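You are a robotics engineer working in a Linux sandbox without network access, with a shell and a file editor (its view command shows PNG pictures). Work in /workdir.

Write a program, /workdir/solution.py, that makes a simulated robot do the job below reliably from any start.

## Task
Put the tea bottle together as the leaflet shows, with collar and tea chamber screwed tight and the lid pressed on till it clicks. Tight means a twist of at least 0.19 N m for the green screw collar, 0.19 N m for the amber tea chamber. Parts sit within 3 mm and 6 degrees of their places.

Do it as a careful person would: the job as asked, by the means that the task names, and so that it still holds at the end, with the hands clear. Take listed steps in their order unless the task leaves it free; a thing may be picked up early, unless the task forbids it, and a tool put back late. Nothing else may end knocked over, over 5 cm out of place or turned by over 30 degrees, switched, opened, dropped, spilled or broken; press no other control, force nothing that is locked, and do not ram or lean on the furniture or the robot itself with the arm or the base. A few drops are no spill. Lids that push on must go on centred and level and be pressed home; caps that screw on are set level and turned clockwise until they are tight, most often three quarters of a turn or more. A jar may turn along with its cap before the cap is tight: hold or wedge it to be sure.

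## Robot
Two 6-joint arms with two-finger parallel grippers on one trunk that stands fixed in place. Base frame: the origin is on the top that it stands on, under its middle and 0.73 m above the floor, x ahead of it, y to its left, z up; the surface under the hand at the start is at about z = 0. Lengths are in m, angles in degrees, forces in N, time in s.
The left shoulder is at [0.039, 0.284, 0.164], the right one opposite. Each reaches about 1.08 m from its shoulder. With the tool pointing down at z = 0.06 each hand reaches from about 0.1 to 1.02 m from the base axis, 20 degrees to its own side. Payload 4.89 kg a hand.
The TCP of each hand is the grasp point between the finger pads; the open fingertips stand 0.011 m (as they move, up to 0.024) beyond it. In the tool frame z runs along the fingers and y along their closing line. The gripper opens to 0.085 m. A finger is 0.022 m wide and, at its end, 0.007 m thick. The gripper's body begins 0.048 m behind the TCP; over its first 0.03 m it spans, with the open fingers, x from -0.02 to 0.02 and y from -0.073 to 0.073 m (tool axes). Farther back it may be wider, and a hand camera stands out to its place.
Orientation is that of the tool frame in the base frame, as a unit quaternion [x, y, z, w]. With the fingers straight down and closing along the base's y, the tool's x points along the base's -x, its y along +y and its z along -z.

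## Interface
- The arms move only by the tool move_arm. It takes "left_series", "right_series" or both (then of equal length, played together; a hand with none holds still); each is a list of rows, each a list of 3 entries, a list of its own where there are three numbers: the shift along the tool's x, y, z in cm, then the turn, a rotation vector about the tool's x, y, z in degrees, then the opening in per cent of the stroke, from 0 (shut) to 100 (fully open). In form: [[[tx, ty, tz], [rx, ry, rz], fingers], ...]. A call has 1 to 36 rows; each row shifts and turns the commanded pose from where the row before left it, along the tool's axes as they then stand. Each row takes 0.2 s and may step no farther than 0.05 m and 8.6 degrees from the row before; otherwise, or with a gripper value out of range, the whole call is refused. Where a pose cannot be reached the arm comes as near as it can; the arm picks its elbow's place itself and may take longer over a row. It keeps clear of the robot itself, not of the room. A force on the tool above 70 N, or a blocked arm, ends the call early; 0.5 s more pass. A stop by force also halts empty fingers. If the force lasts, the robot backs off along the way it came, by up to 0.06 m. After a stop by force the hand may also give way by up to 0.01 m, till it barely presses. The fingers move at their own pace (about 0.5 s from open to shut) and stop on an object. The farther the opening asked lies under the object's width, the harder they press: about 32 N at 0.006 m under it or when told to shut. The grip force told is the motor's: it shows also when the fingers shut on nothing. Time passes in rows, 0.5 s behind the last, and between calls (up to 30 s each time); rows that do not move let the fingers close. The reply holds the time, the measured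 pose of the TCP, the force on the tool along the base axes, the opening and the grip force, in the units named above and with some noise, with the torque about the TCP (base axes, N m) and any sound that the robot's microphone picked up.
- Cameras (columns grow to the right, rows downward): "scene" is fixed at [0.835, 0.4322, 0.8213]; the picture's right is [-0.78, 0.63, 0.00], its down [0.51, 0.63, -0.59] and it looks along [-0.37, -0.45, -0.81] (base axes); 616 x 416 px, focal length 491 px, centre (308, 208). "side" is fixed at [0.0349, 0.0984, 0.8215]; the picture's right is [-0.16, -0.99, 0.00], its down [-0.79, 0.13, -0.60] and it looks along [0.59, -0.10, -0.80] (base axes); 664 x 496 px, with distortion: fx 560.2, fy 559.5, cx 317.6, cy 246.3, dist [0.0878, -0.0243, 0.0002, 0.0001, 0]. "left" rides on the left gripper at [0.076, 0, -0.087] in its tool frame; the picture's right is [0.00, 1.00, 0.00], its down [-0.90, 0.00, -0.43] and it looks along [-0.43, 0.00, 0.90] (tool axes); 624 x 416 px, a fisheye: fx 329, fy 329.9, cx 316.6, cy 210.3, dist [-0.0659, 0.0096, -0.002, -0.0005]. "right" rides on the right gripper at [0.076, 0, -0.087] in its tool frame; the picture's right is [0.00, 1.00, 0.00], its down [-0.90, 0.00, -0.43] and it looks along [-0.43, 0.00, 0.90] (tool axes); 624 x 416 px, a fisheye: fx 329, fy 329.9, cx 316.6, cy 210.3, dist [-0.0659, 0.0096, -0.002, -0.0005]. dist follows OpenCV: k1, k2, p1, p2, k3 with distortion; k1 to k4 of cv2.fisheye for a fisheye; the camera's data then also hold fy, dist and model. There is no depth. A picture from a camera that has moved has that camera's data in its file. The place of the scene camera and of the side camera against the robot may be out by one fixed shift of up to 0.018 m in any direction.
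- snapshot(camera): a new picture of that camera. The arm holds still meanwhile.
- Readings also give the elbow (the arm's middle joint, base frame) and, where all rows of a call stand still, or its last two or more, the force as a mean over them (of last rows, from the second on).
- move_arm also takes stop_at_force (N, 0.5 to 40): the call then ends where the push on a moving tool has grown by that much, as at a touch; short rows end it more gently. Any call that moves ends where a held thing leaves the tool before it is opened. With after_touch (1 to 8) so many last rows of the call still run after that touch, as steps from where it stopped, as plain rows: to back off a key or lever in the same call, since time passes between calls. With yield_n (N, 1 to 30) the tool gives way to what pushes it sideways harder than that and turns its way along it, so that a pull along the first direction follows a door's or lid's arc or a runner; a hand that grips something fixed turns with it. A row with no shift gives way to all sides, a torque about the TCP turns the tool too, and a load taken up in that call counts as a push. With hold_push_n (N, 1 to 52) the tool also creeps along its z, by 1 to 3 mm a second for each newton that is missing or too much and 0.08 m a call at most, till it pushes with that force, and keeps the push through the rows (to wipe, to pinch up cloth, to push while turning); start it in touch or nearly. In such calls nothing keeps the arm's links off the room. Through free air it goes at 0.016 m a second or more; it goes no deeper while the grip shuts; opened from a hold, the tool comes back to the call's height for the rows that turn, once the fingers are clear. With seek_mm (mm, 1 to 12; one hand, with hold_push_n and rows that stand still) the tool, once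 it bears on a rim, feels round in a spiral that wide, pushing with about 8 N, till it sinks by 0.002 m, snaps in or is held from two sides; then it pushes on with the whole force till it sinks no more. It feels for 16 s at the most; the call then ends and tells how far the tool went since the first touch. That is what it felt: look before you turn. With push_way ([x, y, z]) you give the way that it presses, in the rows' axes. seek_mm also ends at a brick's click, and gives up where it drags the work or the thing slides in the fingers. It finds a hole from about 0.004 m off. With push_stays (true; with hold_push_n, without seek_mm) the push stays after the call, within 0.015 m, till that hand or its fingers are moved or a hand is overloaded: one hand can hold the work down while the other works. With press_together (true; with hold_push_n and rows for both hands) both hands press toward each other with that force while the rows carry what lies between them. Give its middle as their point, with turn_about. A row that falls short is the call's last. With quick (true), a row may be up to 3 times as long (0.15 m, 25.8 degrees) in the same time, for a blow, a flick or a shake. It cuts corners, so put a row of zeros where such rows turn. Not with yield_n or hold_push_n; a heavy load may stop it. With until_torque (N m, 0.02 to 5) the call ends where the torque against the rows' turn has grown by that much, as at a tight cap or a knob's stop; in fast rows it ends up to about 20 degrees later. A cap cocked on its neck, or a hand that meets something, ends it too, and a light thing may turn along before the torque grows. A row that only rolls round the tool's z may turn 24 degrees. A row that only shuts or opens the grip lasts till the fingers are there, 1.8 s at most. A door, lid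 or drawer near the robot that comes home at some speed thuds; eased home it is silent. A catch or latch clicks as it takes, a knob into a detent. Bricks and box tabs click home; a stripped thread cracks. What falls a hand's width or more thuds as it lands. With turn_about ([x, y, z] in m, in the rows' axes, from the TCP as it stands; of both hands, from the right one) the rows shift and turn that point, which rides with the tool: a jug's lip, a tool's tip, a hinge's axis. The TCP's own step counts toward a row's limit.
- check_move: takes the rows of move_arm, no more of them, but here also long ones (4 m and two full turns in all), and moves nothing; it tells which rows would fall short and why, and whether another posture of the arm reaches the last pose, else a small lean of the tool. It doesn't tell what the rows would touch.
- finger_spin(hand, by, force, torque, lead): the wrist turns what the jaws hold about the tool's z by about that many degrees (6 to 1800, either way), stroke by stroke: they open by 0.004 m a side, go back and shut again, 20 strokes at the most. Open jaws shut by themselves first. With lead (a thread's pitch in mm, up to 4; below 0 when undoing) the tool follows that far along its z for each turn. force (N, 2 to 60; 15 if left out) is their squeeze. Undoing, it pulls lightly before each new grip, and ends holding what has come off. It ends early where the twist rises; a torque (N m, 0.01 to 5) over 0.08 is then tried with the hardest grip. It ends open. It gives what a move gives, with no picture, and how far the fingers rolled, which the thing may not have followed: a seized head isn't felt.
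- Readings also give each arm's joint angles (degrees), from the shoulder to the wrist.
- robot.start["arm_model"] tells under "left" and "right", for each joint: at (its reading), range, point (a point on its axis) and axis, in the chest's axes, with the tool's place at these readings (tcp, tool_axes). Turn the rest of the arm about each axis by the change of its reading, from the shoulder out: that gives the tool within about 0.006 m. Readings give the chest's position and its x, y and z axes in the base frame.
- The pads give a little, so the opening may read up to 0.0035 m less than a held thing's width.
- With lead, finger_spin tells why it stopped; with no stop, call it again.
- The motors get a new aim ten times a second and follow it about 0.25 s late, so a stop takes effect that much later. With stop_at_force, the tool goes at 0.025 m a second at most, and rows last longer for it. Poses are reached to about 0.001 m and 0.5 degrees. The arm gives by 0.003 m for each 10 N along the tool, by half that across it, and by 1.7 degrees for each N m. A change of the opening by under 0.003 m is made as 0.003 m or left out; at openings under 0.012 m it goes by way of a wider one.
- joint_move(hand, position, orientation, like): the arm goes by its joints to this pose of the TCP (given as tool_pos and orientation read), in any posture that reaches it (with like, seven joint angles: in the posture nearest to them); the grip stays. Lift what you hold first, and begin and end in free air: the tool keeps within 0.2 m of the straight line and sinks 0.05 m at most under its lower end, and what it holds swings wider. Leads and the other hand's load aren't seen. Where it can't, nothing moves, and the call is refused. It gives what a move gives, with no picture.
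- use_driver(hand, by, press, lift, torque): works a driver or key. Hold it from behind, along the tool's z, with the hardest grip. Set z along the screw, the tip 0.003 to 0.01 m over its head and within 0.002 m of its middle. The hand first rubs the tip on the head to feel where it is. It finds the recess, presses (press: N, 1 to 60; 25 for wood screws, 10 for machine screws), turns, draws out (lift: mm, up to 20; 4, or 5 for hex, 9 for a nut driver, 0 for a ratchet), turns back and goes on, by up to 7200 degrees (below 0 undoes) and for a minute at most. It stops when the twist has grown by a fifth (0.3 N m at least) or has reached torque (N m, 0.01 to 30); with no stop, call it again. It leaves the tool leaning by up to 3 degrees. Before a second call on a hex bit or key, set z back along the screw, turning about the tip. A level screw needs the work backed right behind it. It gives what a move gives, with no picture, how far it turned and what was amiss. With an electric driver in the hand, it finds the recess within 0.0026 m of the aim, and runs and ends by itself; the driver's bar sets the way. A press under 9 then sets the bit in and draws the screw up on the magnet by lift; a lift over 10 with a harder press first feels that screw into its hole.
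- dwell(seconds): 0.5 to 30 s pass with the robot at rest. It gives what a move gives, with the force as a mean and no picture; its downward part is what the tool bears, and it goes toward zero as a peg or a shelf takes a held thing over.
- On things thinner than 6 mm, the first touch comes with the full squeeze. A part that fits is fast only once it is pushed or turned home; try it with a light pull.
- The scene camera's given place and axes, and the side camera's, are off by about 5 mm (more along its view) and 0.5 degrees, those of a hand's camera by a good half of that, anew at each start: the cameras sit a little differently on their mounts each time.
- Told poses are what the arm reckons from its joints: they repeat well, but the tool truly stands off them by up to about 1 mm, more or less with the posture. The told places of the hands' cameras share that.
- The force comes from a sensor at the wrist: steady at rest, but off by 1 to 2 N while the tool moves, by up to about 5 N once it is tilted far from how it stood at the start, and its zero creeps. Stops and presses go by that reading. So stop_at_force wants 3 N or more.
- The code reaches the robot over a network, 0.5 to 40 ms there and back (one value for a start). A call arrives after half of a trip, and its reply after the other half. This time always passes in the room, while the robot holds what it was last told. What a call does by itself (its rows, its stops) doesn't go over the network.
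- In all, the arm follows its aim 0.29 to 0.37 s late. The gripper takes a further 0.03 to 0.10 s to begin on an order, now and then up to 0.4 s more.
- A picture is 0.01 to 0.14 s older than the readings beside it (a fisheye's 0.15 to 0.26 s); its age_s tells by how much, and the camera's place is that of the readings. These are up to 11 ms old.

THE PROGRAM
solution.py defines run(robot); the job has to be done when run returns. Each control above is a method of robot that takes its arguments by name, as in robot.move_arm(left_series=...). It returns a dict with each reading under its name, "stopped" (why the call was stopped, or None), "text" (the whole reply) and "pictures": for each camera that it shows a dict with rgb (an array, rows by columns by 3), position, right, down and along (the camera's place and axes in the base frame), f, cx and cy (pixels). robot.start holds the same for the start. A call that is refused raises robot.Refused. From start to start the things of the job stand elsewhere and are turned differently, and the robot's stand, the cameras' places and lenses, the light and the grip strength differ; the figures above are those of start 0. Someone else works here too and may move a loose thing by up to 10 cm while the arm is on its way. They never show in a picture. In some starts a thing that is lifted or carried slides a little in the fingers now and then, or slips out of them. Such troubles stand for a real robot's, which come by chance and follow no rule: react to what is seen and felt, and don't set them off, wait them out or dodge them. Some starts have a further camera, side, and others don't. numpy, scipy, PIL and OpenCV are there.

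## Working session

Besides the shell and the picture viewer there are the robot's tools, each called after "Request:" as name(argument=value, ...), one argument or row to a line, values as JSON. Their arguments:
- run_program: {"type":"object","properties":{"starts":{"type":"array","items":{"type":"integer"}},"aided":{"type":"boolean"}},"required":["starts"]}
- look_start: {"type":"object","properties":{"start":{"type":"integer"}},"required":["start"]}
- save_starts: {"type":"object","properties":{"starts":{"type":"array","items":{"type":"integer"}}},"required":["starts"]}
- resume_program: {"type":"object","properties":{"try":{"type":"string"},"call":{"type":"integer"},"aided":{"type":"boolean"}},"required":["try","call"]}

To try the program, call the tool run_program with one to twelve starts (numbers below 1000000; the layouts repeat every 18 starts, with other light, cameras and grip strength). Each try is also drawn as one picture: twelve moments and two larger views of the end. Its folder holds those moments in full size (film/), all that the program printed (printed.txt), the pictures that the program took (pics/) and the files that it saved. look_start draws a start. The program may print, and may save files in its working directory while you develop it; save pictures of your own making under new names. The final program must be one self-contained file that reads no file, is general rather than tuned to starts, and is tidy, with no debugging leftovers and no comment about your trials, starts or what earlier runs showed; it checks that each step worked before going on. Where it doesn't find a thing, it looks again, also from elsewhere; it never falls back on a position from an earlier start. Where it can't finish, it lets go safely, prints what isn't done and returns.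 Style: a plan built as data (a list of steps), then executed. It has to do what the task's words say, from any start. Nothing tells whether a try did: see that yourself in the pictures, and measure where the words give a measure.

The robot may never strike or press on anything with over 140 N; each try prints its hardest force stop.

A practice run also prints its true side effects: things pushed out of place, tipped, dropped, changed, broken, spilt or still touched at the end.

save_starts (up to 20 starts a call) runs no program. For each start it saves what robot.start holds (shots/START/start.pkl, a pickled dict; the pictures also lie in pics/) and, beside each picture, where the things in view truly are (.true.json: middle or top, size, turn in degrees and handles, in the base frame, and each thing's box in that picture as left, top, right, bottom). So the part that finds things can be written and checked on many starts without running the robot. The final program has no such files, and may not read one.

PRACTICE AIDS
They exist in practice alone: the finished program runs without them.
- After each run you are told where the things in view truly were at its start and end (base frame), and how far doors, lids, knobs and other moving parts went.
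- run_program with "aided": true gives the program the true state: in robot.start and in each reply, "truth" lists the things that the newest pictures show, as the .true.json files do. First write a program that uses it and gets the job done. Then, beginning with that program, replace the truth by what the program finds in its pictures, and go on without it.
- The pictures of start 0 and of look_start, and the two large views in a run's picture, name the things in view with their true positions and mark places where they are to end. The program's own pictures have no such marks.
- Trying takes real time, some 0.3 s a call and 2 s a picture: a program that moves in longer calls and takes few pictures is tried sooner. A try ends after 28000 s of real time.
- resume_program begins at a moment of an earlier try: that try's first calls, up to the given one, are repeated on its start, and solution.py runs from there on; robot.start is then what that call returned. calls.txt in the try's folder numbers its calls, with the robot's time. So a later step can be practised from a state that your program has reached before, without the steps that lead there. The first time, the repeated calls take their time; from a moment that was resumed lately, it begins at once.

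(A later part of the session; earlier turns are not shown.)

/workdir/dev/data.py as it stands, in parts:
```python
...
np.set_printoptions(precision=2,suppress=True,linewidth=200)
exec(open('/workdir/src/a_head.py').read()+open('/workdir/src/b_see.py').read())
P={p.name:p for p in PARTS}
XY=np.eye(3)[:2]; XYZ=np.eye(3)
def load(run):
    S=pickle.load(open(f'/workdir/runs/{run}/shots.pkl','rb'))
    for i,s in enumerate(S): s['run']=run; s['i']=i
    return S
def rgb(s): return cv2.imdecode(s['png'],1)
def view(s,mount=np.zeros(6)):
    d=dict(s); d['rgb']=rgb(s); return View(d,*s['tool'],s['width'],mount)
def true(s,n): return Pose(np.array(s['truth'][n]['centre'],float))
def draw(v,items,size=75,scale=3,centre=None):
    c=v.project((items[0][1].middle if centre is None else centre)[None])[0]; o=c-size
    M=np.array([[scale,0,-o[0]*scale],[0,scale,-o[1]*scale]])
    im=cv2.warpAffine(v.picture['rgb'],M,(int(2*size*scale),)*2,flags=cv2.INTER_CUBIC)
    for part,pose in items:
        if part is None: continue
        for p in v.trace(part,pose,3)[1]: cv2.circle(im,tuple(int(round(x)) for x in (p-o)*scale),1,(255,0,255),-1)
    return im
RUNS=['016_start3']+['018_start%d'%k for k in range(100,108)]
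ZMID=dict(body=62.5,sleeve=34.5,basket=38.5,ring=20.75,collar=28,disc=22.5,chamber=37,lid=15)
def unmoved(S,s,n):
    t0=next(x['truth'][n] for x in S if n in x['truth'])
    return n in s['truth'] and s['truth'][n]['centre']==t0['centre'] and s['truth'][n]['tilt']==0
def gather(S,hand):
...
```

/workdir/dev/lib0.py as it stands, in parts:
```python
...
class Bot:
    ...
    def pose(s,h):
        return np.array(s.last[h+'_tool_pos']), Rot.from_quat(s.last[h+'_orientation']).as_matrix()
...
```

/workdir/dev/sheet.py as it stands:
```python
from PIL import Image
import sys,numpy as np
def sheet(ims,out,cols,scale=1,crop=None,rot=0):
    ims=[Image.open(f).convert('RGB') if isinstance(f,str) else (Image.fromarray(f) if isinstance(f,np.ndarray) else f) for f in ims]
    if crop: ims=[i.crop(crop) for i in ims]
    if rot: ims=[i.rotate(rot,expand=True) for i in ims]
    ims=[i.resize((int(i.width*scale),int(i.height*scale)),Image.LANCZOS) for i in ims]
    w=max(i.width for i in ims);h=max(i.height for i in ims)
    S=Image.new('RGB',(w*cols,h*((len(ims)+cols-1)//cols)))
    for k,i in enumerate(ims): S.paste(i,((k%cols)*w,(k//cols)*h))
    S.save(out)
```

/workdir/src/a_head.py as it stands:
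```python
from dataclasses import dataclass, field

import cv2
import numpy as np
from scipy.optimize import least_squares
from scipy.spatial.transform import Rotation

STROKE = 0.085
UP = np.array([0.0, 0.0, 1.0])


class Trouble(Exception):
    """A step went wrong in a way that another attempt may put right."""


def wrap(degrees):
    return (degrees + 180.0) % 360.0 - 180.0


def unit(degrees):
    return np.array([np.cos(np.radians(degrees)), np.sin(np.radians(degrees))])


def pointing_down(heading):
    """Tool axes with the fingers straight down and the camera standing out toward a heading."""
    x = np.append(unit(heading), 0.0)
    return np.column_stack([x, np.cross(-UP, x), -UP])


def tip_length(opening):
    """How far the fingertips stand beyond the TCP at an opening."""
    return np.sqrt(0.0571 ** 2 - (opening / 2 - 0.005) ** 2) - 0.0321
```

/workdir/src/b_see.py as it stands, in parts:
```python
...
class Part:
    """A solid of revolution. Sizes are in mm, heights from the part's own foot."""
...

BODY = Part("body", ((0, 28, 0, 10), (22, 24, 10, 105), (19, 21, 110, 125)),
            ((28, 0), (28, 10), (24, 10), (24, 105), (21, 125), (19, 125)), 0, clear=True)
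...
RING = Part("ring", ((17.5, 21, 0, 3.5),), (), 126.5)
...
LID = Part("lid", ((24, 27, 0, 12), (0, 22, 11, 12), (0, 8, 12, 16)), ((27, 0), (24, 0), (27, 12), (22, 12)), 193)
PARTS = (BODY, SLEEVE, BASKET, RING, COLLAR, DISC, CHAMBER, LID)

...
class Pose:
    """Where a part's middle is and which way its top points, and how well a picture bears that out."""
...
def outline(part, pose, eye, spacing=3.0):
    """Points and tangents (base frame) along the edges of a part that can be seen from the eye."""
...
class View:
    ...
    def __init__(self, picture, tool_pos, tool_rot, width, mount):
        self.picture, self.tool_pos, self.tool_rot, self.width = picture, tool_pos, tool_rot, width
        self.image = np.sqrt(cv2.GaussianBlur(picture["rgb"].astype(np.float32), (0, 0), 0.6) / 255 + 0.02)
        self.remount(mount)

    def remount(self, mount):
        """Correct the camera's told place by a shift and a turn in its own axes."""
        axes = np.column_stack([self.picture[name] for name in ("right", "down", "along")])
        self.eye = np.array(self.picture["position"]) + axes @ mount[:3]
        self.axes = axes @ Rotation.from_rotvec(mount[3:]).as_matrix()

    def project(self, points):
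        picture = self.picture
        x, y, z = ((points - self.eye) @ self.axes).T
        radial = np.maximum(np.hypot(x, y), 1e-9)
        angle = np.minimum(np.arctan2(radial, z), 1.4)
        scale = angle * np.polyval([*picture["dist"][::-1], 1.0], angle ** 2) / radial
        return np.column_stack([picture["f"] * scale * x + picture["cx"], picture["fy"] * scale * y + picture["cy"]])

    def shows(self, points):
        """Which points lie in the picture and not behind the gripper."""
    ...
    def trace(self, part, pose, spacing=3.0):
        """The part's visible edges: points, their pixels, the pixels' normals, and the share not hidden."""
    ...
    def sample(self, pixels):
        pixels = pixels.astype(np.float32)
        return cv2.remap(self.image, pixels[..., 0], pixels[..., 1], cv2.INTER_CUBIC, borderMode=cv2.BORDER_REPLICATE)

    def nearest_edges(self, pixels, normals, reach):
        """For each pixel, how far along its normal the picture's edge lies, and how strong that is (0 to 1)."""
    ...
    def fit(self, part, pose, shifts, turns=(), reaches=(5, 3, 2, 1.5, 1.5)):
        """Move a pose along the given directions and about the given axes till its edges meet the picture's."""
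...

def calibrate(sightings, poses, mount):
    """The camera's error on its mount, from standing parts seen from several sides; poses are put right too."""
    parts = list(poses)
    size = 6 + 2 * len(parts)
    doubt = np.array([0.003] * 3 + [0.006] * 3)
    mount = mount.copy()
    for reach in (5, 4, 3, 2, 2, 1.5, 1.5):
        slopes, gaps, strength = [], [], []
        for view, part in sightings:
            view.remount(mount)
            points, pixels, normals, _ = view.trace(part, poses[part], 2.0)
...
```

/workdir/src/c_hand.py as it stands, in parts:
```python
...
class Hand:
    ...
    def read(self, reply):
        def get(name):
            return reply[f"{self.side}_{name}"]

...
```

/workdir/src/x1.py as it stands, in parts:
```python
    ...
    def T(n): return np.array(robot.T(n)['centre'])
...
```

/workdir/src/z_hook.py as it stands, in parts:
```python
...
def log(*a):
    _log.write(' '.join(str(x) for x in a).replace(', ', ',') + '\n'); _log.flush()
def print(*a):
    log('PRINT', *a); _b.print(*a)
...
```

View /workdir/v/a.png

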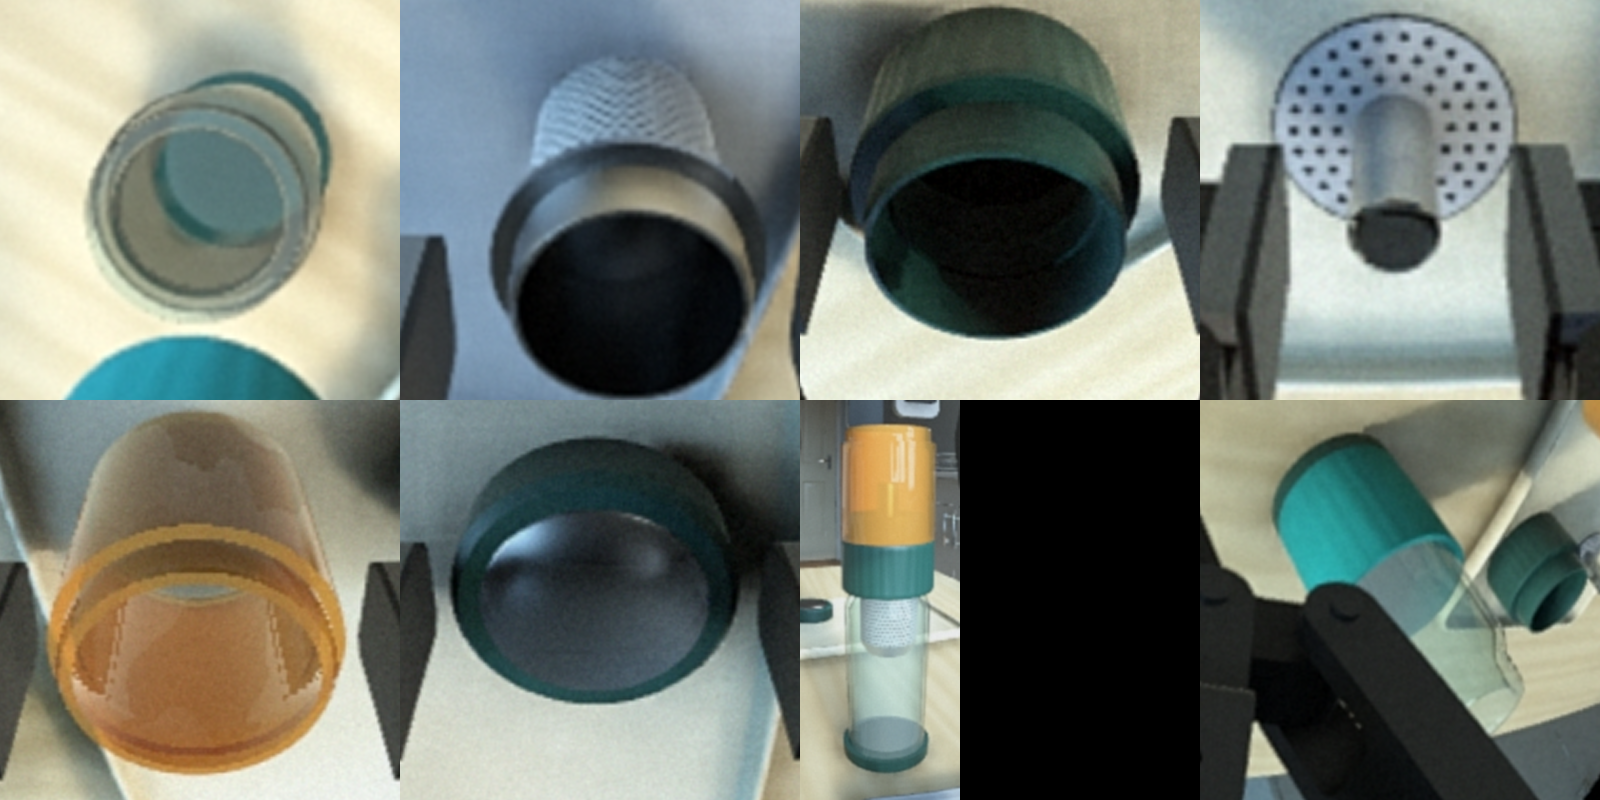

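```bash
cd /workdir/dev && cat > prof2.py <<'E'
import os; os.environ['OMP_NUM_THREADS']='1'; os.environ['OPENBLAS_NUM_THREADS']='1'
exec(open('data.py').read())
# vertices (r,z) with flags: fix r, fix z ; tubes refer to vertices
M={
'body':dict(e=[[28,0],[28,10],[24.3,10],[24.5,104],[19.5,125],[16.7,125]],fz=[0,4,5],t=lambda e:((0,e[1][0],0,e[1][1]),(22,e[3][0],e[1][1],e[3][1]),(e[5][0],e[4][0],112,125))),
'sleeve':dict(e=[[28,0],[25.3,0],[28,55],[25.3,55]],fz=[0,1],t=lambda e:((e[3][0],e[2][0],0,e[2][1]),)),
'basket':dict(e=[[13.5,2],[20.5,50.5],[20.5,51.5],[16.4,51.5],[15.6,63]],fz=[],t=lambda e:((0,13.5,0,25),(0,14.5,25,50.5),(15.6,e[2][0],50.5,e[2][1]),(e[4][0],e[3][0],e[2][1],e[4][1]))),
'collar':dict(e=[[26,0],[26,28],[21.3,30],[21.3,42],[19.7,42]],fz=[0],t=lambda e:((22,e[1][0],0,e[1][1]),(e[4][0],e[3][0],e[1][1],e[3][1]))),
'disc':dict(e=[[18.5,0.5],[5.2,30.5]],fz=[],t=lambda e:((0,e[0][0],0,0.5),(0,e[1][0],0.5,e[1][1]))),
'chamber':dict(e=[[26,0],[26,52],[22.7,52],[22.7,60],[20.6,60]],fz=[0],t=lambda e:((23,e[1][0],0,e[1][1]),(e[4][0],e[3][0],e[1][1],e[3][1]))),
'lid':dict(e=[[27,0],[27,12.5],[25,15],[21.25,15]],fz=[0],t=lambda e:((0,e[1][0],0,e[1][1]),)),
'ring':dict(e=[[19.2,1.75]],fz=[],t=None)}
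ringr=[1.75]
H={n:P[n].height for n in P}
Part.height=property(lambda s:H[s.name])
def build():
    for n,m in M.items():
        if n=='ring':
            R=m['e'][0][0]; object.__setattr__(RING,'tubes',((R-ringr[0],R+ringr[0],0,2*ringr[0]),)); H['ring']=2*ringr[0]/1000; continue
        object.__setattr__(P[n],'edges',tuple(map(tuple,m['e']))); object.__setattr__(P[n],'tubes',m['t'](m['e']))
build()
G=[]
for run in RUNS:
    S=load(run)
    for hand in ('left','right'):
        for s in S:
            if s['tag'].startswith('down'): s['tag']='pick'+s['tag'][4:]
        sight,poses=gather(S,hand); sight=[(v,p) for v,p in sight if np.linalg.norm(poses[p].middle-v.eye)<0.34]; poses={p:poses[p] for v,p in sight}
        m=np.zeros(6)
        for k in range(2): m=calibrate(sight,poses,m)
        G.append([sight,poses,m])
idx={}
def col(k): return idx.setdefault(k,len(idx))
for it,reach in enumerate((3,2.5,2,2,1.5,1.5,1.5,1.5)):
    N=700; A=np.zeros((N,N)); B=np.zeros(N); stat={}
    for gi,(sight,poses,m) in enumerate(G):
        for v,part in sight:
            v.remount(m); pose=poses[part]; pts,px,nr,_=v.trace(part,pose,2.0)
            if len(pts)<20: continue
            gaps,st=v.nearest_edges(px,nr,reach)
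            def sl(mo): return ((v.project(pts+1e-4*mo)-px)*nr).sum(1)/1e-4
            cols=[col((gi,k)) for k in range(6)]+[col((gi,part.name,k)) for k in range(2)]
            J=[sl(mo) for mo in [*-v.axes.T,*(np.cross(pts-v.eye,a) for a in v.axes.T),*XY]]
            loc=(pts-pose.middle)*1000; r=np.hypot(*loc[:,:2].T); z=loc[:,2]+part.height*500; rad=np.column_stack([loc[:,:2]/r[:,None],0*r])
            jr,jz=sl(rad),sl(UP); e=M[part.name]['e']
            if part is RING:
                out=(loc-rad*e[0][0]); out/=np.linalg.norm(out,axis=1,keepdims=True)
                J+=[jr,jz,sl(out)]; cols+=[col(('ring',0,'r')),col(('ring',0,'z')),col(('ring','t'))]
            else:
                rest=np.ones(len(r),bool)
                for k,(er,ez) in enumerate(e):
                    on=(abs(r-er)<1e-3)&(abs(z-ez)<1e-3); rest&=~on
                    J+=[jr*on,jz*on]; cols+=[col((part.name,k,'r')),col((part.name,k,'z'))]
                    if on.any(): stat.setdefault((part.name,k),[]).append(np.mean((st*np.exp(-.5*(gaps/.7)**2))[on]))
                for rr in np.unique(np.round(r[rest],3)):
                    on=rest&(abs(r-rr)<2e-3); stat.setdefault((part.name,'side',round(float(rr))),[]).append((np.mean((st*np.exp(-.5*(gaps/.7)**2))[on]),np.median((gaps/jr*1000)[on])))
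            J=np.column_stack(J); w=st**2/(1+(gaps/(0.3*reach))**2)*min(1,(0.16/np.linalg.norm(pose.middle-v.eye))**2)
            A[np.ix_(cols,cols)]+=(J.T*w)@J; B[cols]+=(J.T*w)@gaps
    for k,i in idx.items():
        if isinstance(k[0],int) and len(k)==2: d=(.003 if k[1]<3 else .006)**-2; A[i,i]+=d; B[i]-=d*G[k[0]][2][k[1]]
        elif isinstance(k[0],str) and len(k)==3 and k[2]=='z' and k[1] in M[k[0]]['fz']: A[i,i]+=1e14
        else: A[i,i]+=1e6
    n=len(idx); x=np.linalg.solve(A[:n,:n],B[:n])*1.3
    for k,i in idx.items():
        if isinstance(k[0],int):
            if len(k)==2: G[k[0]][2][k[1]]+=x[i]
            else: G[k[0]][1][P[k[1]]].middle[k[2]]+=x[i]
        elif k==('ring','t'): ringr[0]+=x[i]*1000
        elif k==('ring',0,'z'):
            M['ring']['e'][0][1]+=x[i]*1000
            for g in G:
                if RING in g[1]: g[1][RING].middle[2]+=x[i]
        else: M[k[0]]['e'][k[1]]['rz'.index(k[2])]+=x[i]*1000
    build()
for n,m in M.items(): print(n,[(round(float(r),2),round(float(z),2),round(float(np.mean(stat.get((n,k),[0]))),2)) for k,(r,z) in enumerate(m['e'])],[(k[2],np.median(v,0)) for k,v in stat.items() if k[0]==n and k[1]=='side'])
print(ringr); ms=np.array([g[2] for g in G]); print('mean',ms.mean(0)*[1000,1000,1000,57,57,57],'sd',ms.std(0)*[1000,1000,1000,57,57,57])
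pickle.dump({(r,h):G[2*i+j][2] for i,r in enumerate(RUNS) for j,h in enumerate(('left','right'))},open('mounts.pkl','wb'))
E
time python3 prof2.py
```

```text
body [(27.46, -0.0, 0.0), (27.77, 10.78, 0.47), (24.22, 9.44, 0.0), (24.48, 104.43, 0.38), (20.91, 125.0, 0.39), (16.59, 125.0, 0.28)] [(21, array([0.29, 0.17])), (24, array([0.63, 0.05])), (28, array([ 0.73, -0.19]))]
sleeve [(27.9, 0.0, 0.0), (25.76, 0.0, 0.0), (28.12, 54.93, 0.5), (25.43, 55.79, 0.67)] [(28, array([ 0.55, -0.13]))]
basket [(13.72, 1.03, 0.19), (20.28, 50.95, 0.0), (20.41, 52.15, 0.46), (16.59, 51.27, 0.0), (15.41, 63.33, 0.56)] [(14, array([ 0.29, -0.03])), (17, array([0.21, 0.3 ]))]
collar [(25.47, 0.0, 0.61), (25.5, 27.95, 0.62), (22.12, 30.15, 0.51), (20.82, 41.35, 0.41), (19.8, 42.19, 0.61)] [(21, array([ 0.29, -0.18])), (25, array([ 0.5 , -0.11]))]
disc [(18.6, 1.15, 0.47), (5.14, 29.81, 0.5)] [(5, array([0.34, 0.09]))]
chamber [(26.01, -0.0, 0.46), (25.93, 51.62, 0.55), (22.6, 50.46, 0.39), (22.59, 59.71, 0.43), (20.42, 59.77, 0.46)] [(23, array([ 0.3 , -0.09])), (26, array([ 0.51, -0.02]))]
lid [(26.88, -0.0, 0.63), (26.86, 13.5, 0.61), (25.03, 15.96, 0.48), (21.11, 15.79, 0.59)] [(27, array([ 0.54, -0.16]))]
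ring [(19.2, 2.39, 0.0)] []
[np.float64(1.6510220731098173)]
mean [-0.39  0.25 -1.05 -0.16  0.13  0.03] sd [1.51 1.22 3.13 0.24 0.34 0.16]
real	0m15.300s
user	0m14.536s
sys	0m0.720s
```

```bash
cd /workdir/src && python3 - <<'E'
s=open('b_see.py').read()
a=s.index('BODY = Part('); b=s.index('PARTS = (')
s=s[:a]+'''BODY = Part("body", ((0, 27.8, 0, 10.5), (22, 24.5, 10.5, 104.5), (16.6, 20.9, 112, 125)),
            ((27.8, 0), (27.8, 10.5), (24.5, 104.5), (20.9, 125), (16.6, 125)), 0, clear=True)
SLEEVE = Part("sleeve", ((25.4, 28, 0, 55.3),), ((28, 0), (25.4, 0), (28, 55.3), (25.4, 55.3)), 10)
BASKET = Part("basket", ((0, 13.6, 0, 25), (13.5, 14.5, 25, 51), (15, 20.4, 51, 52), (15.4, 16.5, 52, 63.2)),
              ((13.6, 0), (20.4, 52), (15.4, 63.2)), 75)
RING = Part("ring", ((17.5, 20.9, 0, 3.4),), (), 127)
COLLAR = Part("collar", ((22, 25.5, 0, 28), (19.8, 20.9, 28, 42)),
              ((25.5, 0), (22, 0), (25.5, 28), (22.1, 30.1), (20.9, 42), (19.8, 42)), 113)
DISC = Part("disc", ((0, 18.6, 0, 1.1), (0, 5.2, 1.1, 30.5)), ((18.6, 1.1), (5.2, 30.5)), 141)
CHAMBER = Part("chamber", ((23, 26, 0, 51.6), (20.4, 22.6, 51.6, 59.8)),
               ((26, 0), (23, 0), (26, 51.6), (22.6, 51.6), (22.6, 59.8), (20.4, 59.8)), 141)
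LID = Part("lid", ((23.5, 26.9, 0, 13.5), (0, 25, 13.5, 15.9)),
           ((26.9, 0), (23.5, 0), (26.9, 13.5), (25, 15.9), (21.1, 15.9)), 193)
'''+s[b:]
open('b_see.py','w').write(s)
E
cd ../dev && sed -i 's/^ZMID=.*/ZMID=dict(body=62.5,sleeve=34.65,basket=38.6,ring=21.3,collar=28,disc=22.25,chamber=36.9,lid=14.95)\nMOUNTS=pickle.load(open("mounts.pkl","rb"))/' data.py && cat > col.py <<'E'
exec(open('data.py').read())
import matplotlib; matplotlib.use('Agg'); import matplotlib.pyplot as plt
E
python3 -c "import matplotlib" 2>&1 | tail -1
cat > col.py <<'E'
exec(open('data.py').read())
R={}
for run in RUNS:
    S=load(run)
    for s in S:
        if s['tag'] not in('over','calib') and not s['tag'].startswith('pick'): continue
        v=view(s,MOUNTS[run,s['cam']]); L=2*np.log(v.image)
        ref=np.median(L[20:250,100:520].reshape(-1,3),0)
        R.setdefault('ref',[]).append([ref[0]-ref[1],ref[2]-ref[1],ref[1],0,0,0])
        for n,part in P.items():
            if not unmoved(S,s,n) or (n=='body' and not unmoved(S,s,'sleeve')): continue
            p=true(s,n); p.middle[2]=ZMID[n]/1000
            if v.trace(part,p)[3]<0.9: continue
            p=v.fit(part,p,XY)
            if p.score<0.3: continue
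            pts,px,nr,_=v.trace(part,p); c=px.mean(0)
            hull=cv2.convexHull(px.astype(np.float32))[:,0]
            if n=='ring': k=len(px)//2; a=np.linspace(0,6.28,40); q=v.project(p.middle+0.0192*np.column_stack([np.cos(a),np.sin(a),0*a]))
            elif n=='body': a=np.linspace(0,6.28,40); q=v.project(p.middle+np.column_stack([.025*np.cos(a),.025*np.sin(a),0*a-.052]))
            else: q=np.vstack([c+(hull-c)*f for f in(0.9,0.8,0.6)])
            col=np.median(2*np.log(v.sample(q[None])[0]),0)
            out=np.median(2*np.log(v.sample((c+(hull-c)*1.35)[None])[0]),0)
            R.setdefault(n,[]).append([col[0]-col[1],col[2]-col[1],col[1],col[0]-col[1]-out[0]+out[1],col[2]-col[1]-out[2]+out[1],col[1]-out[1]])
for n,r in R.items():
    r=np.array(r); print('%-8s'%n,len(r),' | '.join(' '.join('%5.2f'%x for x in np.percentile(r[:,k],[1,50,99])) for k in range(6)))
ims=[]
for run in RUNS[:6]:
    S=load(run); ims.append([rgb(s) for s in S if s['tag']=='over'][len(ims)%2])
sheet(ims,'../v/a.png',3,0.8)
E
python3 col.py
```

```text
ModuleNotFoundError: No module named 'matplotlib'
ref      156 -0.18 -0.04  0.07 | -0.20 -0.09  0.11 | -0.99 -0.47 -0.11 |  0.00  0.00  0.00 |  0.00  0.00  0.00 |  0.00  0.00  0.00
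sleeve   50 -1.35 -1.07 -0.78 | -0.03  0.06  0.14 | -1.81 -1.45 -0.91 | -1.17 -0.88 -0.64 | -0.14 -0.05  0.10 | -0.89 -0.67  0.02
basket   65 -0.25 -0.16 -0.03 | -0.01  0.07  0.13 | -1.93 -1.41 -0.89 | -0.24  0.01  0.16 | -0.11 -0.04  0.25 | -1.03 -0.54 -0.15
ring     76 -0.04  0.37  0.49 | -0.64 -0.34  0.04 | -1.25 -0.83 -0.43 |  0.12  0.54  0.68 | -0.76 -0.46 -0.05 | -0.47 -0.09  0.09
disc     69 -0.27 -0.09 -0.01 | -0.03  0.05  0.10 | -1.34 -0.64 -0.27 | -0.12 -0.04  0.01 | -0.01  0.12  0.19 | -0.58 -0.31 -0.03
chamber  81  0.10  0.22  0.33 | -0.57 -0.43 -0.32 | -1.14 -0.74 -0.31 |  0.14  0.26  0.35 | -0.49 -0.34 -0.24 | -0.63 -0.32 -0.01
lid      72 -0.44 -0.22  0.23 | -0.47 -0.01  0.08 | -1.46 -1.07 -0.50 | -0.35 -0.18  0.18 | -0.37  0.06  0.15 | -0.80 -0.55 -0.10
collar   59 -0.55 -0.37 -0.19 | -0.17 -0.05  0.03 | -2.11 -1.41 -1.00 | -0.49 -0.32 -0.17 | -0.07  0.04  0.11 | -1.32 -0.97 -0.60
body     14 -0.27 -0.18 -0.09 | -0.09 -0.02  0.04 | -1.36 -0.90 -0.63 | -0.25 -0.15 -0.08 |  0.03  0.08  0.15 | -0.56 -0.48 -0.35
```

View /workdir/v/a.png

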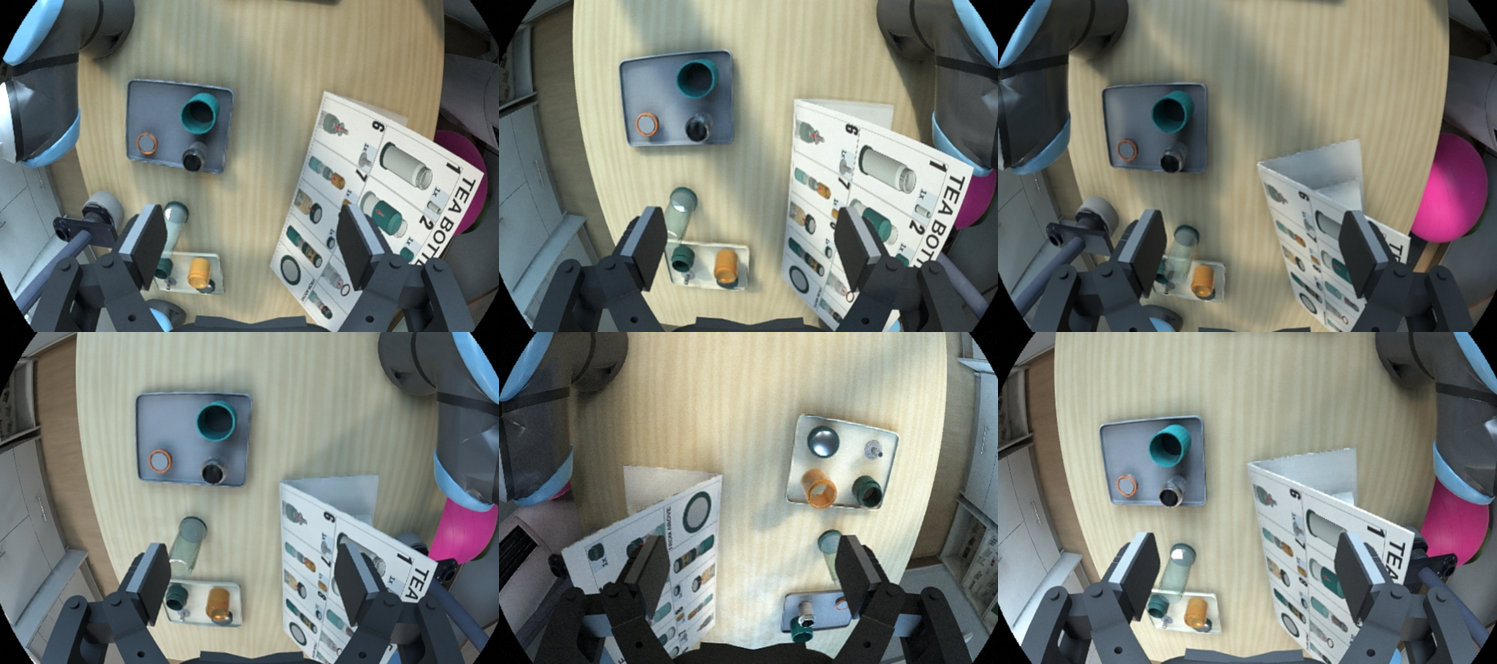

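```bash
cd /workdir/dev && cat > acc.py <<'E'
import os; os.environ['OMP_NUM_THREADS']='1'; os.environ['OPENBLAS_NUM_THREADS']='1'
exec(open('data.py').read())
rows={}
for run in RUNS:
    S=load(run)
    for hand in ('left','right'):
        sight,poses=gather(S,hand); sight=[(v,p) for v,p in sight if v.s['tag']=='calib' and np.linalg.norm(poses[p].middle-v.eye)<0.38]; poses={p:poses[p] for v,p in sight}
        m=calibrate(sight,poses,np.zeros(6)); m=calibrate(sight,poses,m)
        M=MOUNTS[run,hand]; out=[]
        for s in S:
            if s['cam']!=hand: continue
            t=s['tag'].split()
            if t[0] in('pick','down') and unmoved(S,s,t[1]):
                n=t[1]; p=true(s,n); p.middle[2]=ZMID[n]/1000; v=view(s,m)
                a=v.fit(P[n],p,XY); b=v.fit(P[n],a,XYZ); c=view(s,M).fit(P[n],p,XY)
                if a.score>0.3: rows.setdefault((t[0],n),[]).append([*((a.middle-c.middle)@v.tool_rot*1000)[:2],(b.middle[2]-a.middle[2])*1000,a.score])
            if t[0] in('lifted','place') and s['truth'][t[1]]['centre'][2]>ZMID[t[1]]/1000+0.015:
                n=t[1]; v=view(s,m); a=v.fit(P[n],true(s,n),XYZ,v.tool_rot.T[:2]); loc=(a.middle-v.tool_pos)@v.tool_rot*1000; ax=np.degrees(a.axis@v.tool_rot)
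                rows.setdefault(('held',n),[]).append([*loc,*ax[:2],a.score])
        print(run[4:],hand[0],len(sight),(m-M)*[1000,1000,1000,57,57,57])
for k,r in sorted(rows.items()): r=np.array(r); print(k,len(r),'mean',r.mean(0),'sd',r.std(0))
E
python3 acc.py
```

```text
start3 l 13 [-0.28  0.42  0.15  0.1   0.07 -0.15]
start3 r 13 [ 0.47  0.45 -0.    0.07 -0.08  0.17]
start100 l 13 [ 1.2   0.13 -1.26  0.03 -0.18 -0.32]
start100 r 11 [ 0.15  0.59 -0.24  0.17  0.01 -0.08]
start101 l 12 [-0.89  0.71 -0.37  0.16  0.13  0.22]
start101 r 15 [-0.3   0.7  -0.48  0.12  0.09 -0.06]
start102 l 13 [-0.14  2.16 -0.19  0.4   0.08 -0.18]
start102 r 13 [ 0.23  0.49  0.37  0.1  -0.06 -0.01]
start103 l 13 [ 0.06  2.08 -0.51  0.36 -0.03 -0.08]
start103 r 11 [-0.84  2.31  3.71  0.64  0.13  0.39]
start104 l 13 [-1.61  1.65 -1.41  0.28  0.35 -0.14]
start104 r 11 [ 1.93  4.65  5.63  1.06 -0.35  0.14]
start105 l 13 [-0.63  0.91 -1.75  0.09  0.13  0.12]
start105 r 13 [ 0.36  1.95  0.23  0.44 -0.04  0.01]
start106 l 13 [ 1.23  0.15  0.4   0.02 -0.27  0.15]
start106 r 13 [-0.06  0.48 -0.43  0.03 -0.01  0.13]
start107 l 14 [ 4.3  -0.04  2.18  0.07 -0.86 -0.16]
start107 r 13 [ 0.24  0.68 -0.21  0.15 -0.11  0.13]
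('down', 'basket') 9 mean [-0.43  0.06  0.44  0.48] sd [0.43 0.73 0.56 0.03]
('down', 'chamber') 6 mean [-0.9   0.01  0.37  0.48] sd [0.55 0.13 0.23 0.02]
('down', 'collar') 9 mean [-0.85  0.05  0.69  0.44] sd [0.51 0.41 0.63 0.05]
('down', 'disc') 9 mean [-0.54 -0.22  1.9   0.48] sd [0.45 0.45 1.4  0.04]
('down', 'lid') 8 mean [-0.8  -0.06  0.71  0.52] sd [0.48 0.47 0.5  0.08]
('down', 'ring') 9 mean [-0.45  0.11  0.45  0.59] sd [0.48 0.72 0.45 0.04]
('down', 'sleeve') 8 mean [-0.4   0.13  0.02  0.57] sd [0.56 0.42 0.54 0.03]
('held', 'basket') 18 mean [ 0.3   0.33 45.25  0.02 -0.47  0.49] sd [0.92 0.58 1.28 0.59 1.37 0.06]
('held', 'chamber') 17 mean [-0.09  0.18 21.11  0.76  0.25  0.43] sd [0.83 0.66 0.69 0.93 0.64 0.07]
('held', 'collar') 18 mean [-0.36  0.12  8.76  1.31  0.28  0.43] sd [0.39 0.63 1.24 0.92 0.76 0.05]
('held', 'disc') 8 mean [ 0.84 -0.57 23.07  3.95  0.25  0.64] sd [1.62 0.52 2.42 2.75 0.63 0.03]
('held', 'lid') 17 mean [-0.49  0.11 17.85  0.85 -0.06  0.53] sd [0.88 0.76 1.37 1.85 1.17 0.13]
('held', 'ring') 3 mean [-0.74 -0.61 19.64  0.33  0.1   0.67] sd [0.91 0.34 1.89 0.88 0.29 0.03]
('held', 'sleeve') 18 mean [ -0.25 -25.31  38.11   0.4    0.69   0.61] sd [0.55 0.98 1.87 0.19 0.28 0.05]
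('pick', 'basket') 9 mean [-0.32 -0.03  0.91  0.49] sd [0.39 0.77 0.56 0.01]
('pick', 'chamber') 8 mean [-0.79 -0.03  0.12  0.51] sd [0.64 0.14 0.61 0.04]
('pick', 'collar') 9 mean [-0.43  0.03  0.77  0.45] sd [0.31 0.31 0.58 0.03]
('pick', 'disc') 9 mean [-0.33  0.14  2.98  0.47] sd [0.42 0.29 1.57 0.03]
('pick', 'lid') 8 mean [-0.55 -0.05  0.6   0.57] sd [0.36 0.37 0.59 0.04]
('pick', 'ring') 9 mean [-0.38 -0.07 -0.24  0.62] sd [0.53 0.67 0.73 0.03]
('pick', 'sleeve') 8 mean [-0.24  0.3   0.36  0.57] sd [0.22 0.57 0.54 0.04]
```

```bash
cd /workdir/src && python3 - <<'E'
s=open('b_see.py').read()
s=s.replace('''        self.remount(mount)

    def remount''','''        self.remount(mount)
        across, down = (cv2.Sobel(self.image, cv2.CV_32F, *order, scale=1 / 8) for order in ((1, 0), (0, 1)))
        xx, yy, xy = (across ** 2).sum(2), (down ** 2).sum(2), (across * down).sum(2)
        slope = np.sqrt(xx + yy) + 1e-6
        self.grain = np.dstack([xx - yy, 2 * xy]) / (slope * (slope + 0.03))[..., None]

    def remount''')
s=s.replace('''

def calibrate(''','''
    def pixels_per_metre(self, place):
        return self.picture["f"] / np.linalg.norm(place - self.eye)

    def support(self, grain, pixels, normals):
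        """How well the picture's edges run along the model's, for each row of pixels."""
        pixels = pixels.astype(np.float32)
        found = cv2.remap(grain, pixels[..., 0], pixels[..., 1], cv2.INTER_LINEAR)
        wanted = np.column_stack([normals[:, 0] ** 2 - normals[:, 1] ** 2, 2 * normals[:, 0] * normals[:, 1]])
        return found.reshape(len(found), -1) @ wanted.ravel() / len(normals)

    def colour(self, pose, pixels):
        """Redness, blueness and brightness against the surroundings, just inside a part's outline."""
        hull = cv2.convexHull(pixels.astype(np.float32))[:, 0]
        inward = pixels.mean(0) - hull
        inward *= 0.0017 * self.pixels_per_metre(pose.middle) / np.linalg.norm(inward, axis=1, keepdims=True)
        inside, outside = np.median(2 * np.log(np.maximum(self.sample(np.stack([hull + inward, hull - 3 * inward])), 0.1)), 1)
        return np.array([inside[0] - inside[1], inside[2] - inside[1], inside[1] - outside[1]])

    def candidates(self, part, rests, centre, reach, count):
        """The poses with the best edge support on a grid round a centre; rests are (height of middle, axis)."""
        cell, step = 0.03, 0.0015
        fine = np.arange(-cell / 2, cell / 2, step)
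        shifts = np.stack(np.meshgrid(fine, fine), -1).reshape(-1, 2)
        blur = 0.5 * step * self.pixels_per_metre(np.append(centre, rests[0][0]))
        grain = cv2.GaussianBlur(self.grain, (0, 0), max(0.5, blur))
        coarse = cell * np.arange(-round(reach / cell), round(reach / cell) + 1)
        cells = centre + np.stack(np.meshgrid(coarse, coarse), -1).reshape(-1, 2)
        cells = cells[np.linalg.norm(cells - centre, axis=1) < reach + cell / 2]
        found = []
        for height, axis in rests:
            middles = np.column_stack([cells, np.full(len(cells), height)])
            for middle in middles[self.shows(middles) | (reach < 0.05)]:
                points, pixels, normals, share = self.trace(part, Pose(middle, axis), 5.0)
                if share < 0.4:
                    continue
                slopes = np.stack([(self.project(points + 0.001 * way) - pixels).ravel() / 0.001 for way in LEVEL])
                support = self.support(grain, (pixels.ravel() + shifts @ slopes).reshape(len(shifts), -1, 2), normals)
                found.append(Pose(middle + np.append(shifts[support.argmax()], 0), axis, support.max() * share ** 0.5))
        return sorted(found, key=lambda pose: -pose.score)[:count]


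def calibrate(''')
open('b_see.py','w').write(s)
s=open('a_head.py').read()
s=s.replace("UP = np.array([0.0, 0.0, 1.0])\n","UP = np.array([0.0, 0.0, 1.0])\nLEVEL, ANYWAY = np.eye(3)[:2], np.eye(3)\n")
open('a_head.py','w').write(s)
E
cd ../dev && sed -i '1i import os; os.environ["OMP_NUM_THREADS"]="1"; os.environ["OPENBLAS_NUM_THREADS"]="1"' data.py && cat > srch.py <<'E'
exec(open('data.py').read())
import time
R=[]; t0=time.time()
for run in RUNS:
    S=load(run)
    for s in S:
        if s['tag']!='over' and not (s['tag']=='calib' and s['tool'][0][2]>0.28) and not s['tag'].startswith('pick'): continue
        v=view(s,MOUNTS[run,s['cam']] if s['tag'].startswith('pick') else np.zeros(6))
        for n,part in P.items():
            if n not in s['truth']: continue
            if s['tag'].startswith('pick') and n!=s['tag'].split()[1]: continue
            if not s['tag'].startswith('pick') and (not unmoved(S,s,n) or (n=='body' and not unmoved(S,s,'sleeve'))): continue
            t=true(s,n); t.middle[2]=ZMID[n]/1000; share=v.trace(part,t)[3]
            near=s['tag'].startswith('pick')
            C=v.candidates(part,[(t.middle[2],UP)],s['tool'][0][:2] if near else np.array([0.35,0.1*np.sign(s['tool'][0][1])]),0.12 if near else 0.33,8)
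            for k,c in enumerate(C):
                f=v.fit(part,c,XY,reaches=(3,2,1.5)); pts,px,nr,sh=v.trace(part,f,2.0)
                if len(px)<20: continue
                ok=np.linalg.norm(f.xy-t.xy)<0.008
                R.append(dict(run=run,i=s['i'],n=n,near=near,k=k,ok=ok,c=c.score,f=f.score,sup=v.support(v.grain,px[None],nr)[0],col=v.colour(f,px),sh=sh,tshare=share,d=np.linalg.norm(t.middle-v.eye),xy=f.xy,err=np.linalg.norm(f.xy-t.xy)))
pickle.dump(R,open('srch.pkl','wb')); print(time.time()-t0)
E
python3 srch.py; cat > srch2.py <<'E'
import pickle,numpy as np
np.set_printoptions(precision=2,suppress=True,linewidth=200)
R=pickle.load(open('srch.pkl','rb'))
for near in (False,True):
  for n in 'body sleeve basket ring collar disc chamber lid'.split():
    A=[r for r in R if r['n']==n and r['near']==near]
    if not A: continue
    vis={(r['run'],r['i']) for r in A if r['tshare']>0.8 and r['d']<0.53}
    T={}
    for r in A:
        if r['ok'] and (r['run'],r['i']) in vis and r['sup']>T.get((r['run'],r['i']),{'sup':-1})['sup']: T[r['run'],r['i']]=r
    T=list(T.values()); F=[r for r in A if r['err']>0.015]
    g=lambda X,k,q:np.percentile([r[k] for r in X],q,axis=0)
    print('%-7s'%n,len(T),'/',len(vis),'rank',g(T,'k',100),'sup',g(T,'sup',[0,50]),'F',g(F,'sup',[90,100]),'fit',g(T,'f',[0,50]),'F',g(F,'f',[90,100]),'col',g(T,'col',0),g(T,'col',100))
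E
python3 srch2.py
```

```text
89.48655915260315
body    10 / 11 rank 4.0 sup [0.3  0.37] F [0.38 0.45] fit [0.31 0.43] F [0.35 0.42] col [-0.37 -0.11 -0.58] [-0.07 -0.03 -0.22]
sleeve  17 / 18 rank 3.0 sup [0.59 0.66] F [0.42 0.56] fit [0.46 0.55] F [0.41 0.55] col [-0.96  0.07 -0.02] [-0.7   0.14  0.34]
basket  17 / 18 rank 4.0 sup [0.47 0.53] F [0.45 0.6 ] fit [0.38 0.51] F [0.42 0.49] col [-0.22 -0.01 -0.55] [-0.06  0.13 -0.12]
ring    18 / 21 rank 3.0 sup [0.54 0.6 ] F [0.59 0.7 ] fit [0.44 0.51] F [0.5  0.67] col [ 0.14 -0.32 -0.5 ] [0.4  0.03 0.03]
collar  19 / 19 rank 2.0 sup [0.51 0.58] F [0.5  0.57] fit [0.4  0.51] F [0.42 0.48] col [-0.44 -0.17 -1.07] [-0.1   0.01 -0.35]
disc    18 / 18 rank 3.0 sup [0.34 0.38] F [0.38 0.58] fit [0.43 0.53] F [0.44 0.55] col [-0.15 -0.03 -0.46] [-0.02  0.08 -0.19]
chamber 23 / 23 rank 5.0 sup [0.37 0.46] F [0.5  0.55] fit [0.36 0.43] F [0.4  0.51] col [ 0.1  -0.46 -0.42] [ 0.28 -0.2   0.1 ]
lid     15 / 15 rank 2.0 sup [0.59 0.65] F [0.53 0.69] fit [0.52 0.56] F [0.44 0.59] col [-0.32 -0.14 -0.74] [-0.17  0.03 -0.48]
sleeve  9 / 9 rank 0.0 sup [0.51 0.6 ] F [0.24 0.54] fit [0.35 0.58] F [0.23 0.42] col [-1.26 -0.06 -0.31] [-0.75  0.14  0.41]
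basket  9 / 9 rank 0.0 sup [0.47 0.53] F [0.27 0.44] fit [0.37 0.46] F [0.29 0.4 ] col [-0.18 -0.04 -0.8 ] [ 0.    0.11 -0.33]
ring    9 / 9 rank 0.0 sup [0.69 0.73] F [0.19 0.23] fit [0.37 0.6 ] F [0.22 0.27] col [ 0.46 -0.69 -0.22] [ 0.51 -0.51  0.06]
collar  9 / 9 rank 0.0 sup [0.56 0.59] F [0.31 0.48] fit [0.43 0.47] F [0.26 0.41] col [-0.44 -0.18 -0.96] [-0.14 -0.04 -0.69]
disc    9 / 9 rank 0.0 sup [0.4  0.43] F [0.27 0.42] fit [0.42 0.48] F [0.29 0.4 ] col [-0.17  0.02 -0.31] [-0.02  0.11 -0.19]
chamber 9 / 9 rank 0.0 sup [0.46 0.52] F [0.26 0.41] fit [0.47 0.48] F [0.23 0.34] col [ 0.14 -0.45 -0.32] [ 0.27 -0.33  0.04]
lid     9 / 9 rank 0.0 sup [0.63 0.65] F [0.17 0.21] fit [0.58 0.6 ] F [0.21 0.24] col [-0.53 -0.07 -0.83] [-0.36  0.04 -0.51]
```

```bash
cd /workdir/dev && cat > srch3.py <<'E'
exec(open('data.py').read())
R=pickle.load(open('srch.pkl','rb'))
G=dict(body=((-.45,-.15,-.8),(-.05,.05,-.15)),sleeve=((-1.6,-.12,-.9),(-.6,.2,.6)),basket=((-.25,-.08,-.9),(.03,.17,-.1)),ring=((.12,-.8,-.6),(.6,.05,.2)),collar=((-.55,-.22,-1.3),(-.1,.05,-.33)),disc=((-.2,-.05,-.6),(0,.14,-.12)),chamber=((.08,-.55,-.6),(.33,-.18,.15)),lid=((-.6,-.17,-1.1),(-.15,.07,-.4)))
SS={r:load(r) for r in RUNS}; ims=[]
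for n,(lo,hi) in G.items():
    A=[r for r in R if r['n']==n]
    for r in A:
        ex=np.maximum(np.maximum(np.array(lo)-r['col'],r['col']-hi),0)/[.08,.08,.15]; r['tot']=(r['sup']+r['f'])/2*np.exp(-(ex**2).sum())*r['sh']**.25
    for near in(False,True):
        T={}
        for r in A:
            if r['near']==near and r['ok'] and r['tshare']>.8 and r['d']<.53: T[r['run'],r['i']]=max(T.get((r['run'],r['i']),0),r['tot'])
        F={}
        for r in sorted([r for r in A if r['near']==near and r['err']>.015],key=lambda r:r['tot']):
            tr=SS[r['run']][r['i']]['truth']; w=min(tr,key=lambda k:np.linalg.norm(np.array(tr[k]['centre'][:2])-r['xy']) if k in P else 1)
            if np.linalg.norm(np.array(tr[w]['centre'][:2])-r['xy'])>.04: w='-'
            F[w]=r
        if T: print('%-7s'%n,'near' if near else 'far ',np.percentile(list(T.values()),[0,10,50]),{k:round(float(r['tot']),2) for k,r in F.items() if r['tot']>.2})
        if not near and '-' in F:
            r=F['-']; v=view(SS[r['run']][r['i']]); ims.append(draw(v,[(P[n],Pose(np.append(r['xy'],ZMID[n]/1000)))],50,1.8))
sheet(ims,'../v/a.png',8)
E
python3 srch3.py
```

```text
body    far  [0.32 0.33 0.4 ] {'sleeve': 0.29, 'chamber': 0.3, '-': 0.38, 'lid': 0.34, 'basket': 0.31, 'collar': 0.33}
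sleeve  far  [0.54 0.56 0.61] {'sleeve': 0.28}
sleeve  near [0.42 0.43 0.58] {'sleeve': 0.43}
basket  far  [0.45 0.46 0.52] {'sleeve': 0.24, 'chamber': 0.26, '-': 0.42, 'collar': 0.39, 'ring': 0.41, 'lid': 0.44, 'body': 0.27, 'basket': 0.29}
basket  near [0.42 0.43 0.5 ] {'ring': 0.39, 'basket': 0.21}
ring    far  [0.5  0.51 0.55] {'-': 0.47, 'lid': 0.34, 'chamber': 0.37}
ring    near [0.54 0.56 0.66] {}
collar  far  [0.47 0.48 0.57] {'sleeve': 0.36, '-': 0.47, 'lid': 0.48, 'body': 0.5}
collar  near [0.49 0.52 0.53] {'lid': 0.34, 'collar': 0.22}
disc    far  [0.38 0.42 0.46] {'sleeve': 0.21, '-': 0.44, 'collar': 0.32, 'ring': 0.3, 'basket': 0.39, 'body': 0.27, 'lid': 0.43}
disc    near [0.41 0.42 0.45] {'lid': 0.34}
chamber far  [0.38 0.42 0.45] {'-': 0.39, 'collar': 0.32, 'lid': 0.39, 'chamber': 0.36}
chamber near [0.47 0.48 0.5 ] {}
lid     far  [0.56 0.57 0.61] {'sleeve': 0.32, '-': 0.42, 'collar': 0.63, 'body': 0.51, 'basket': 0.23}
lid     near [0.6  0.61 0.63] {}
```

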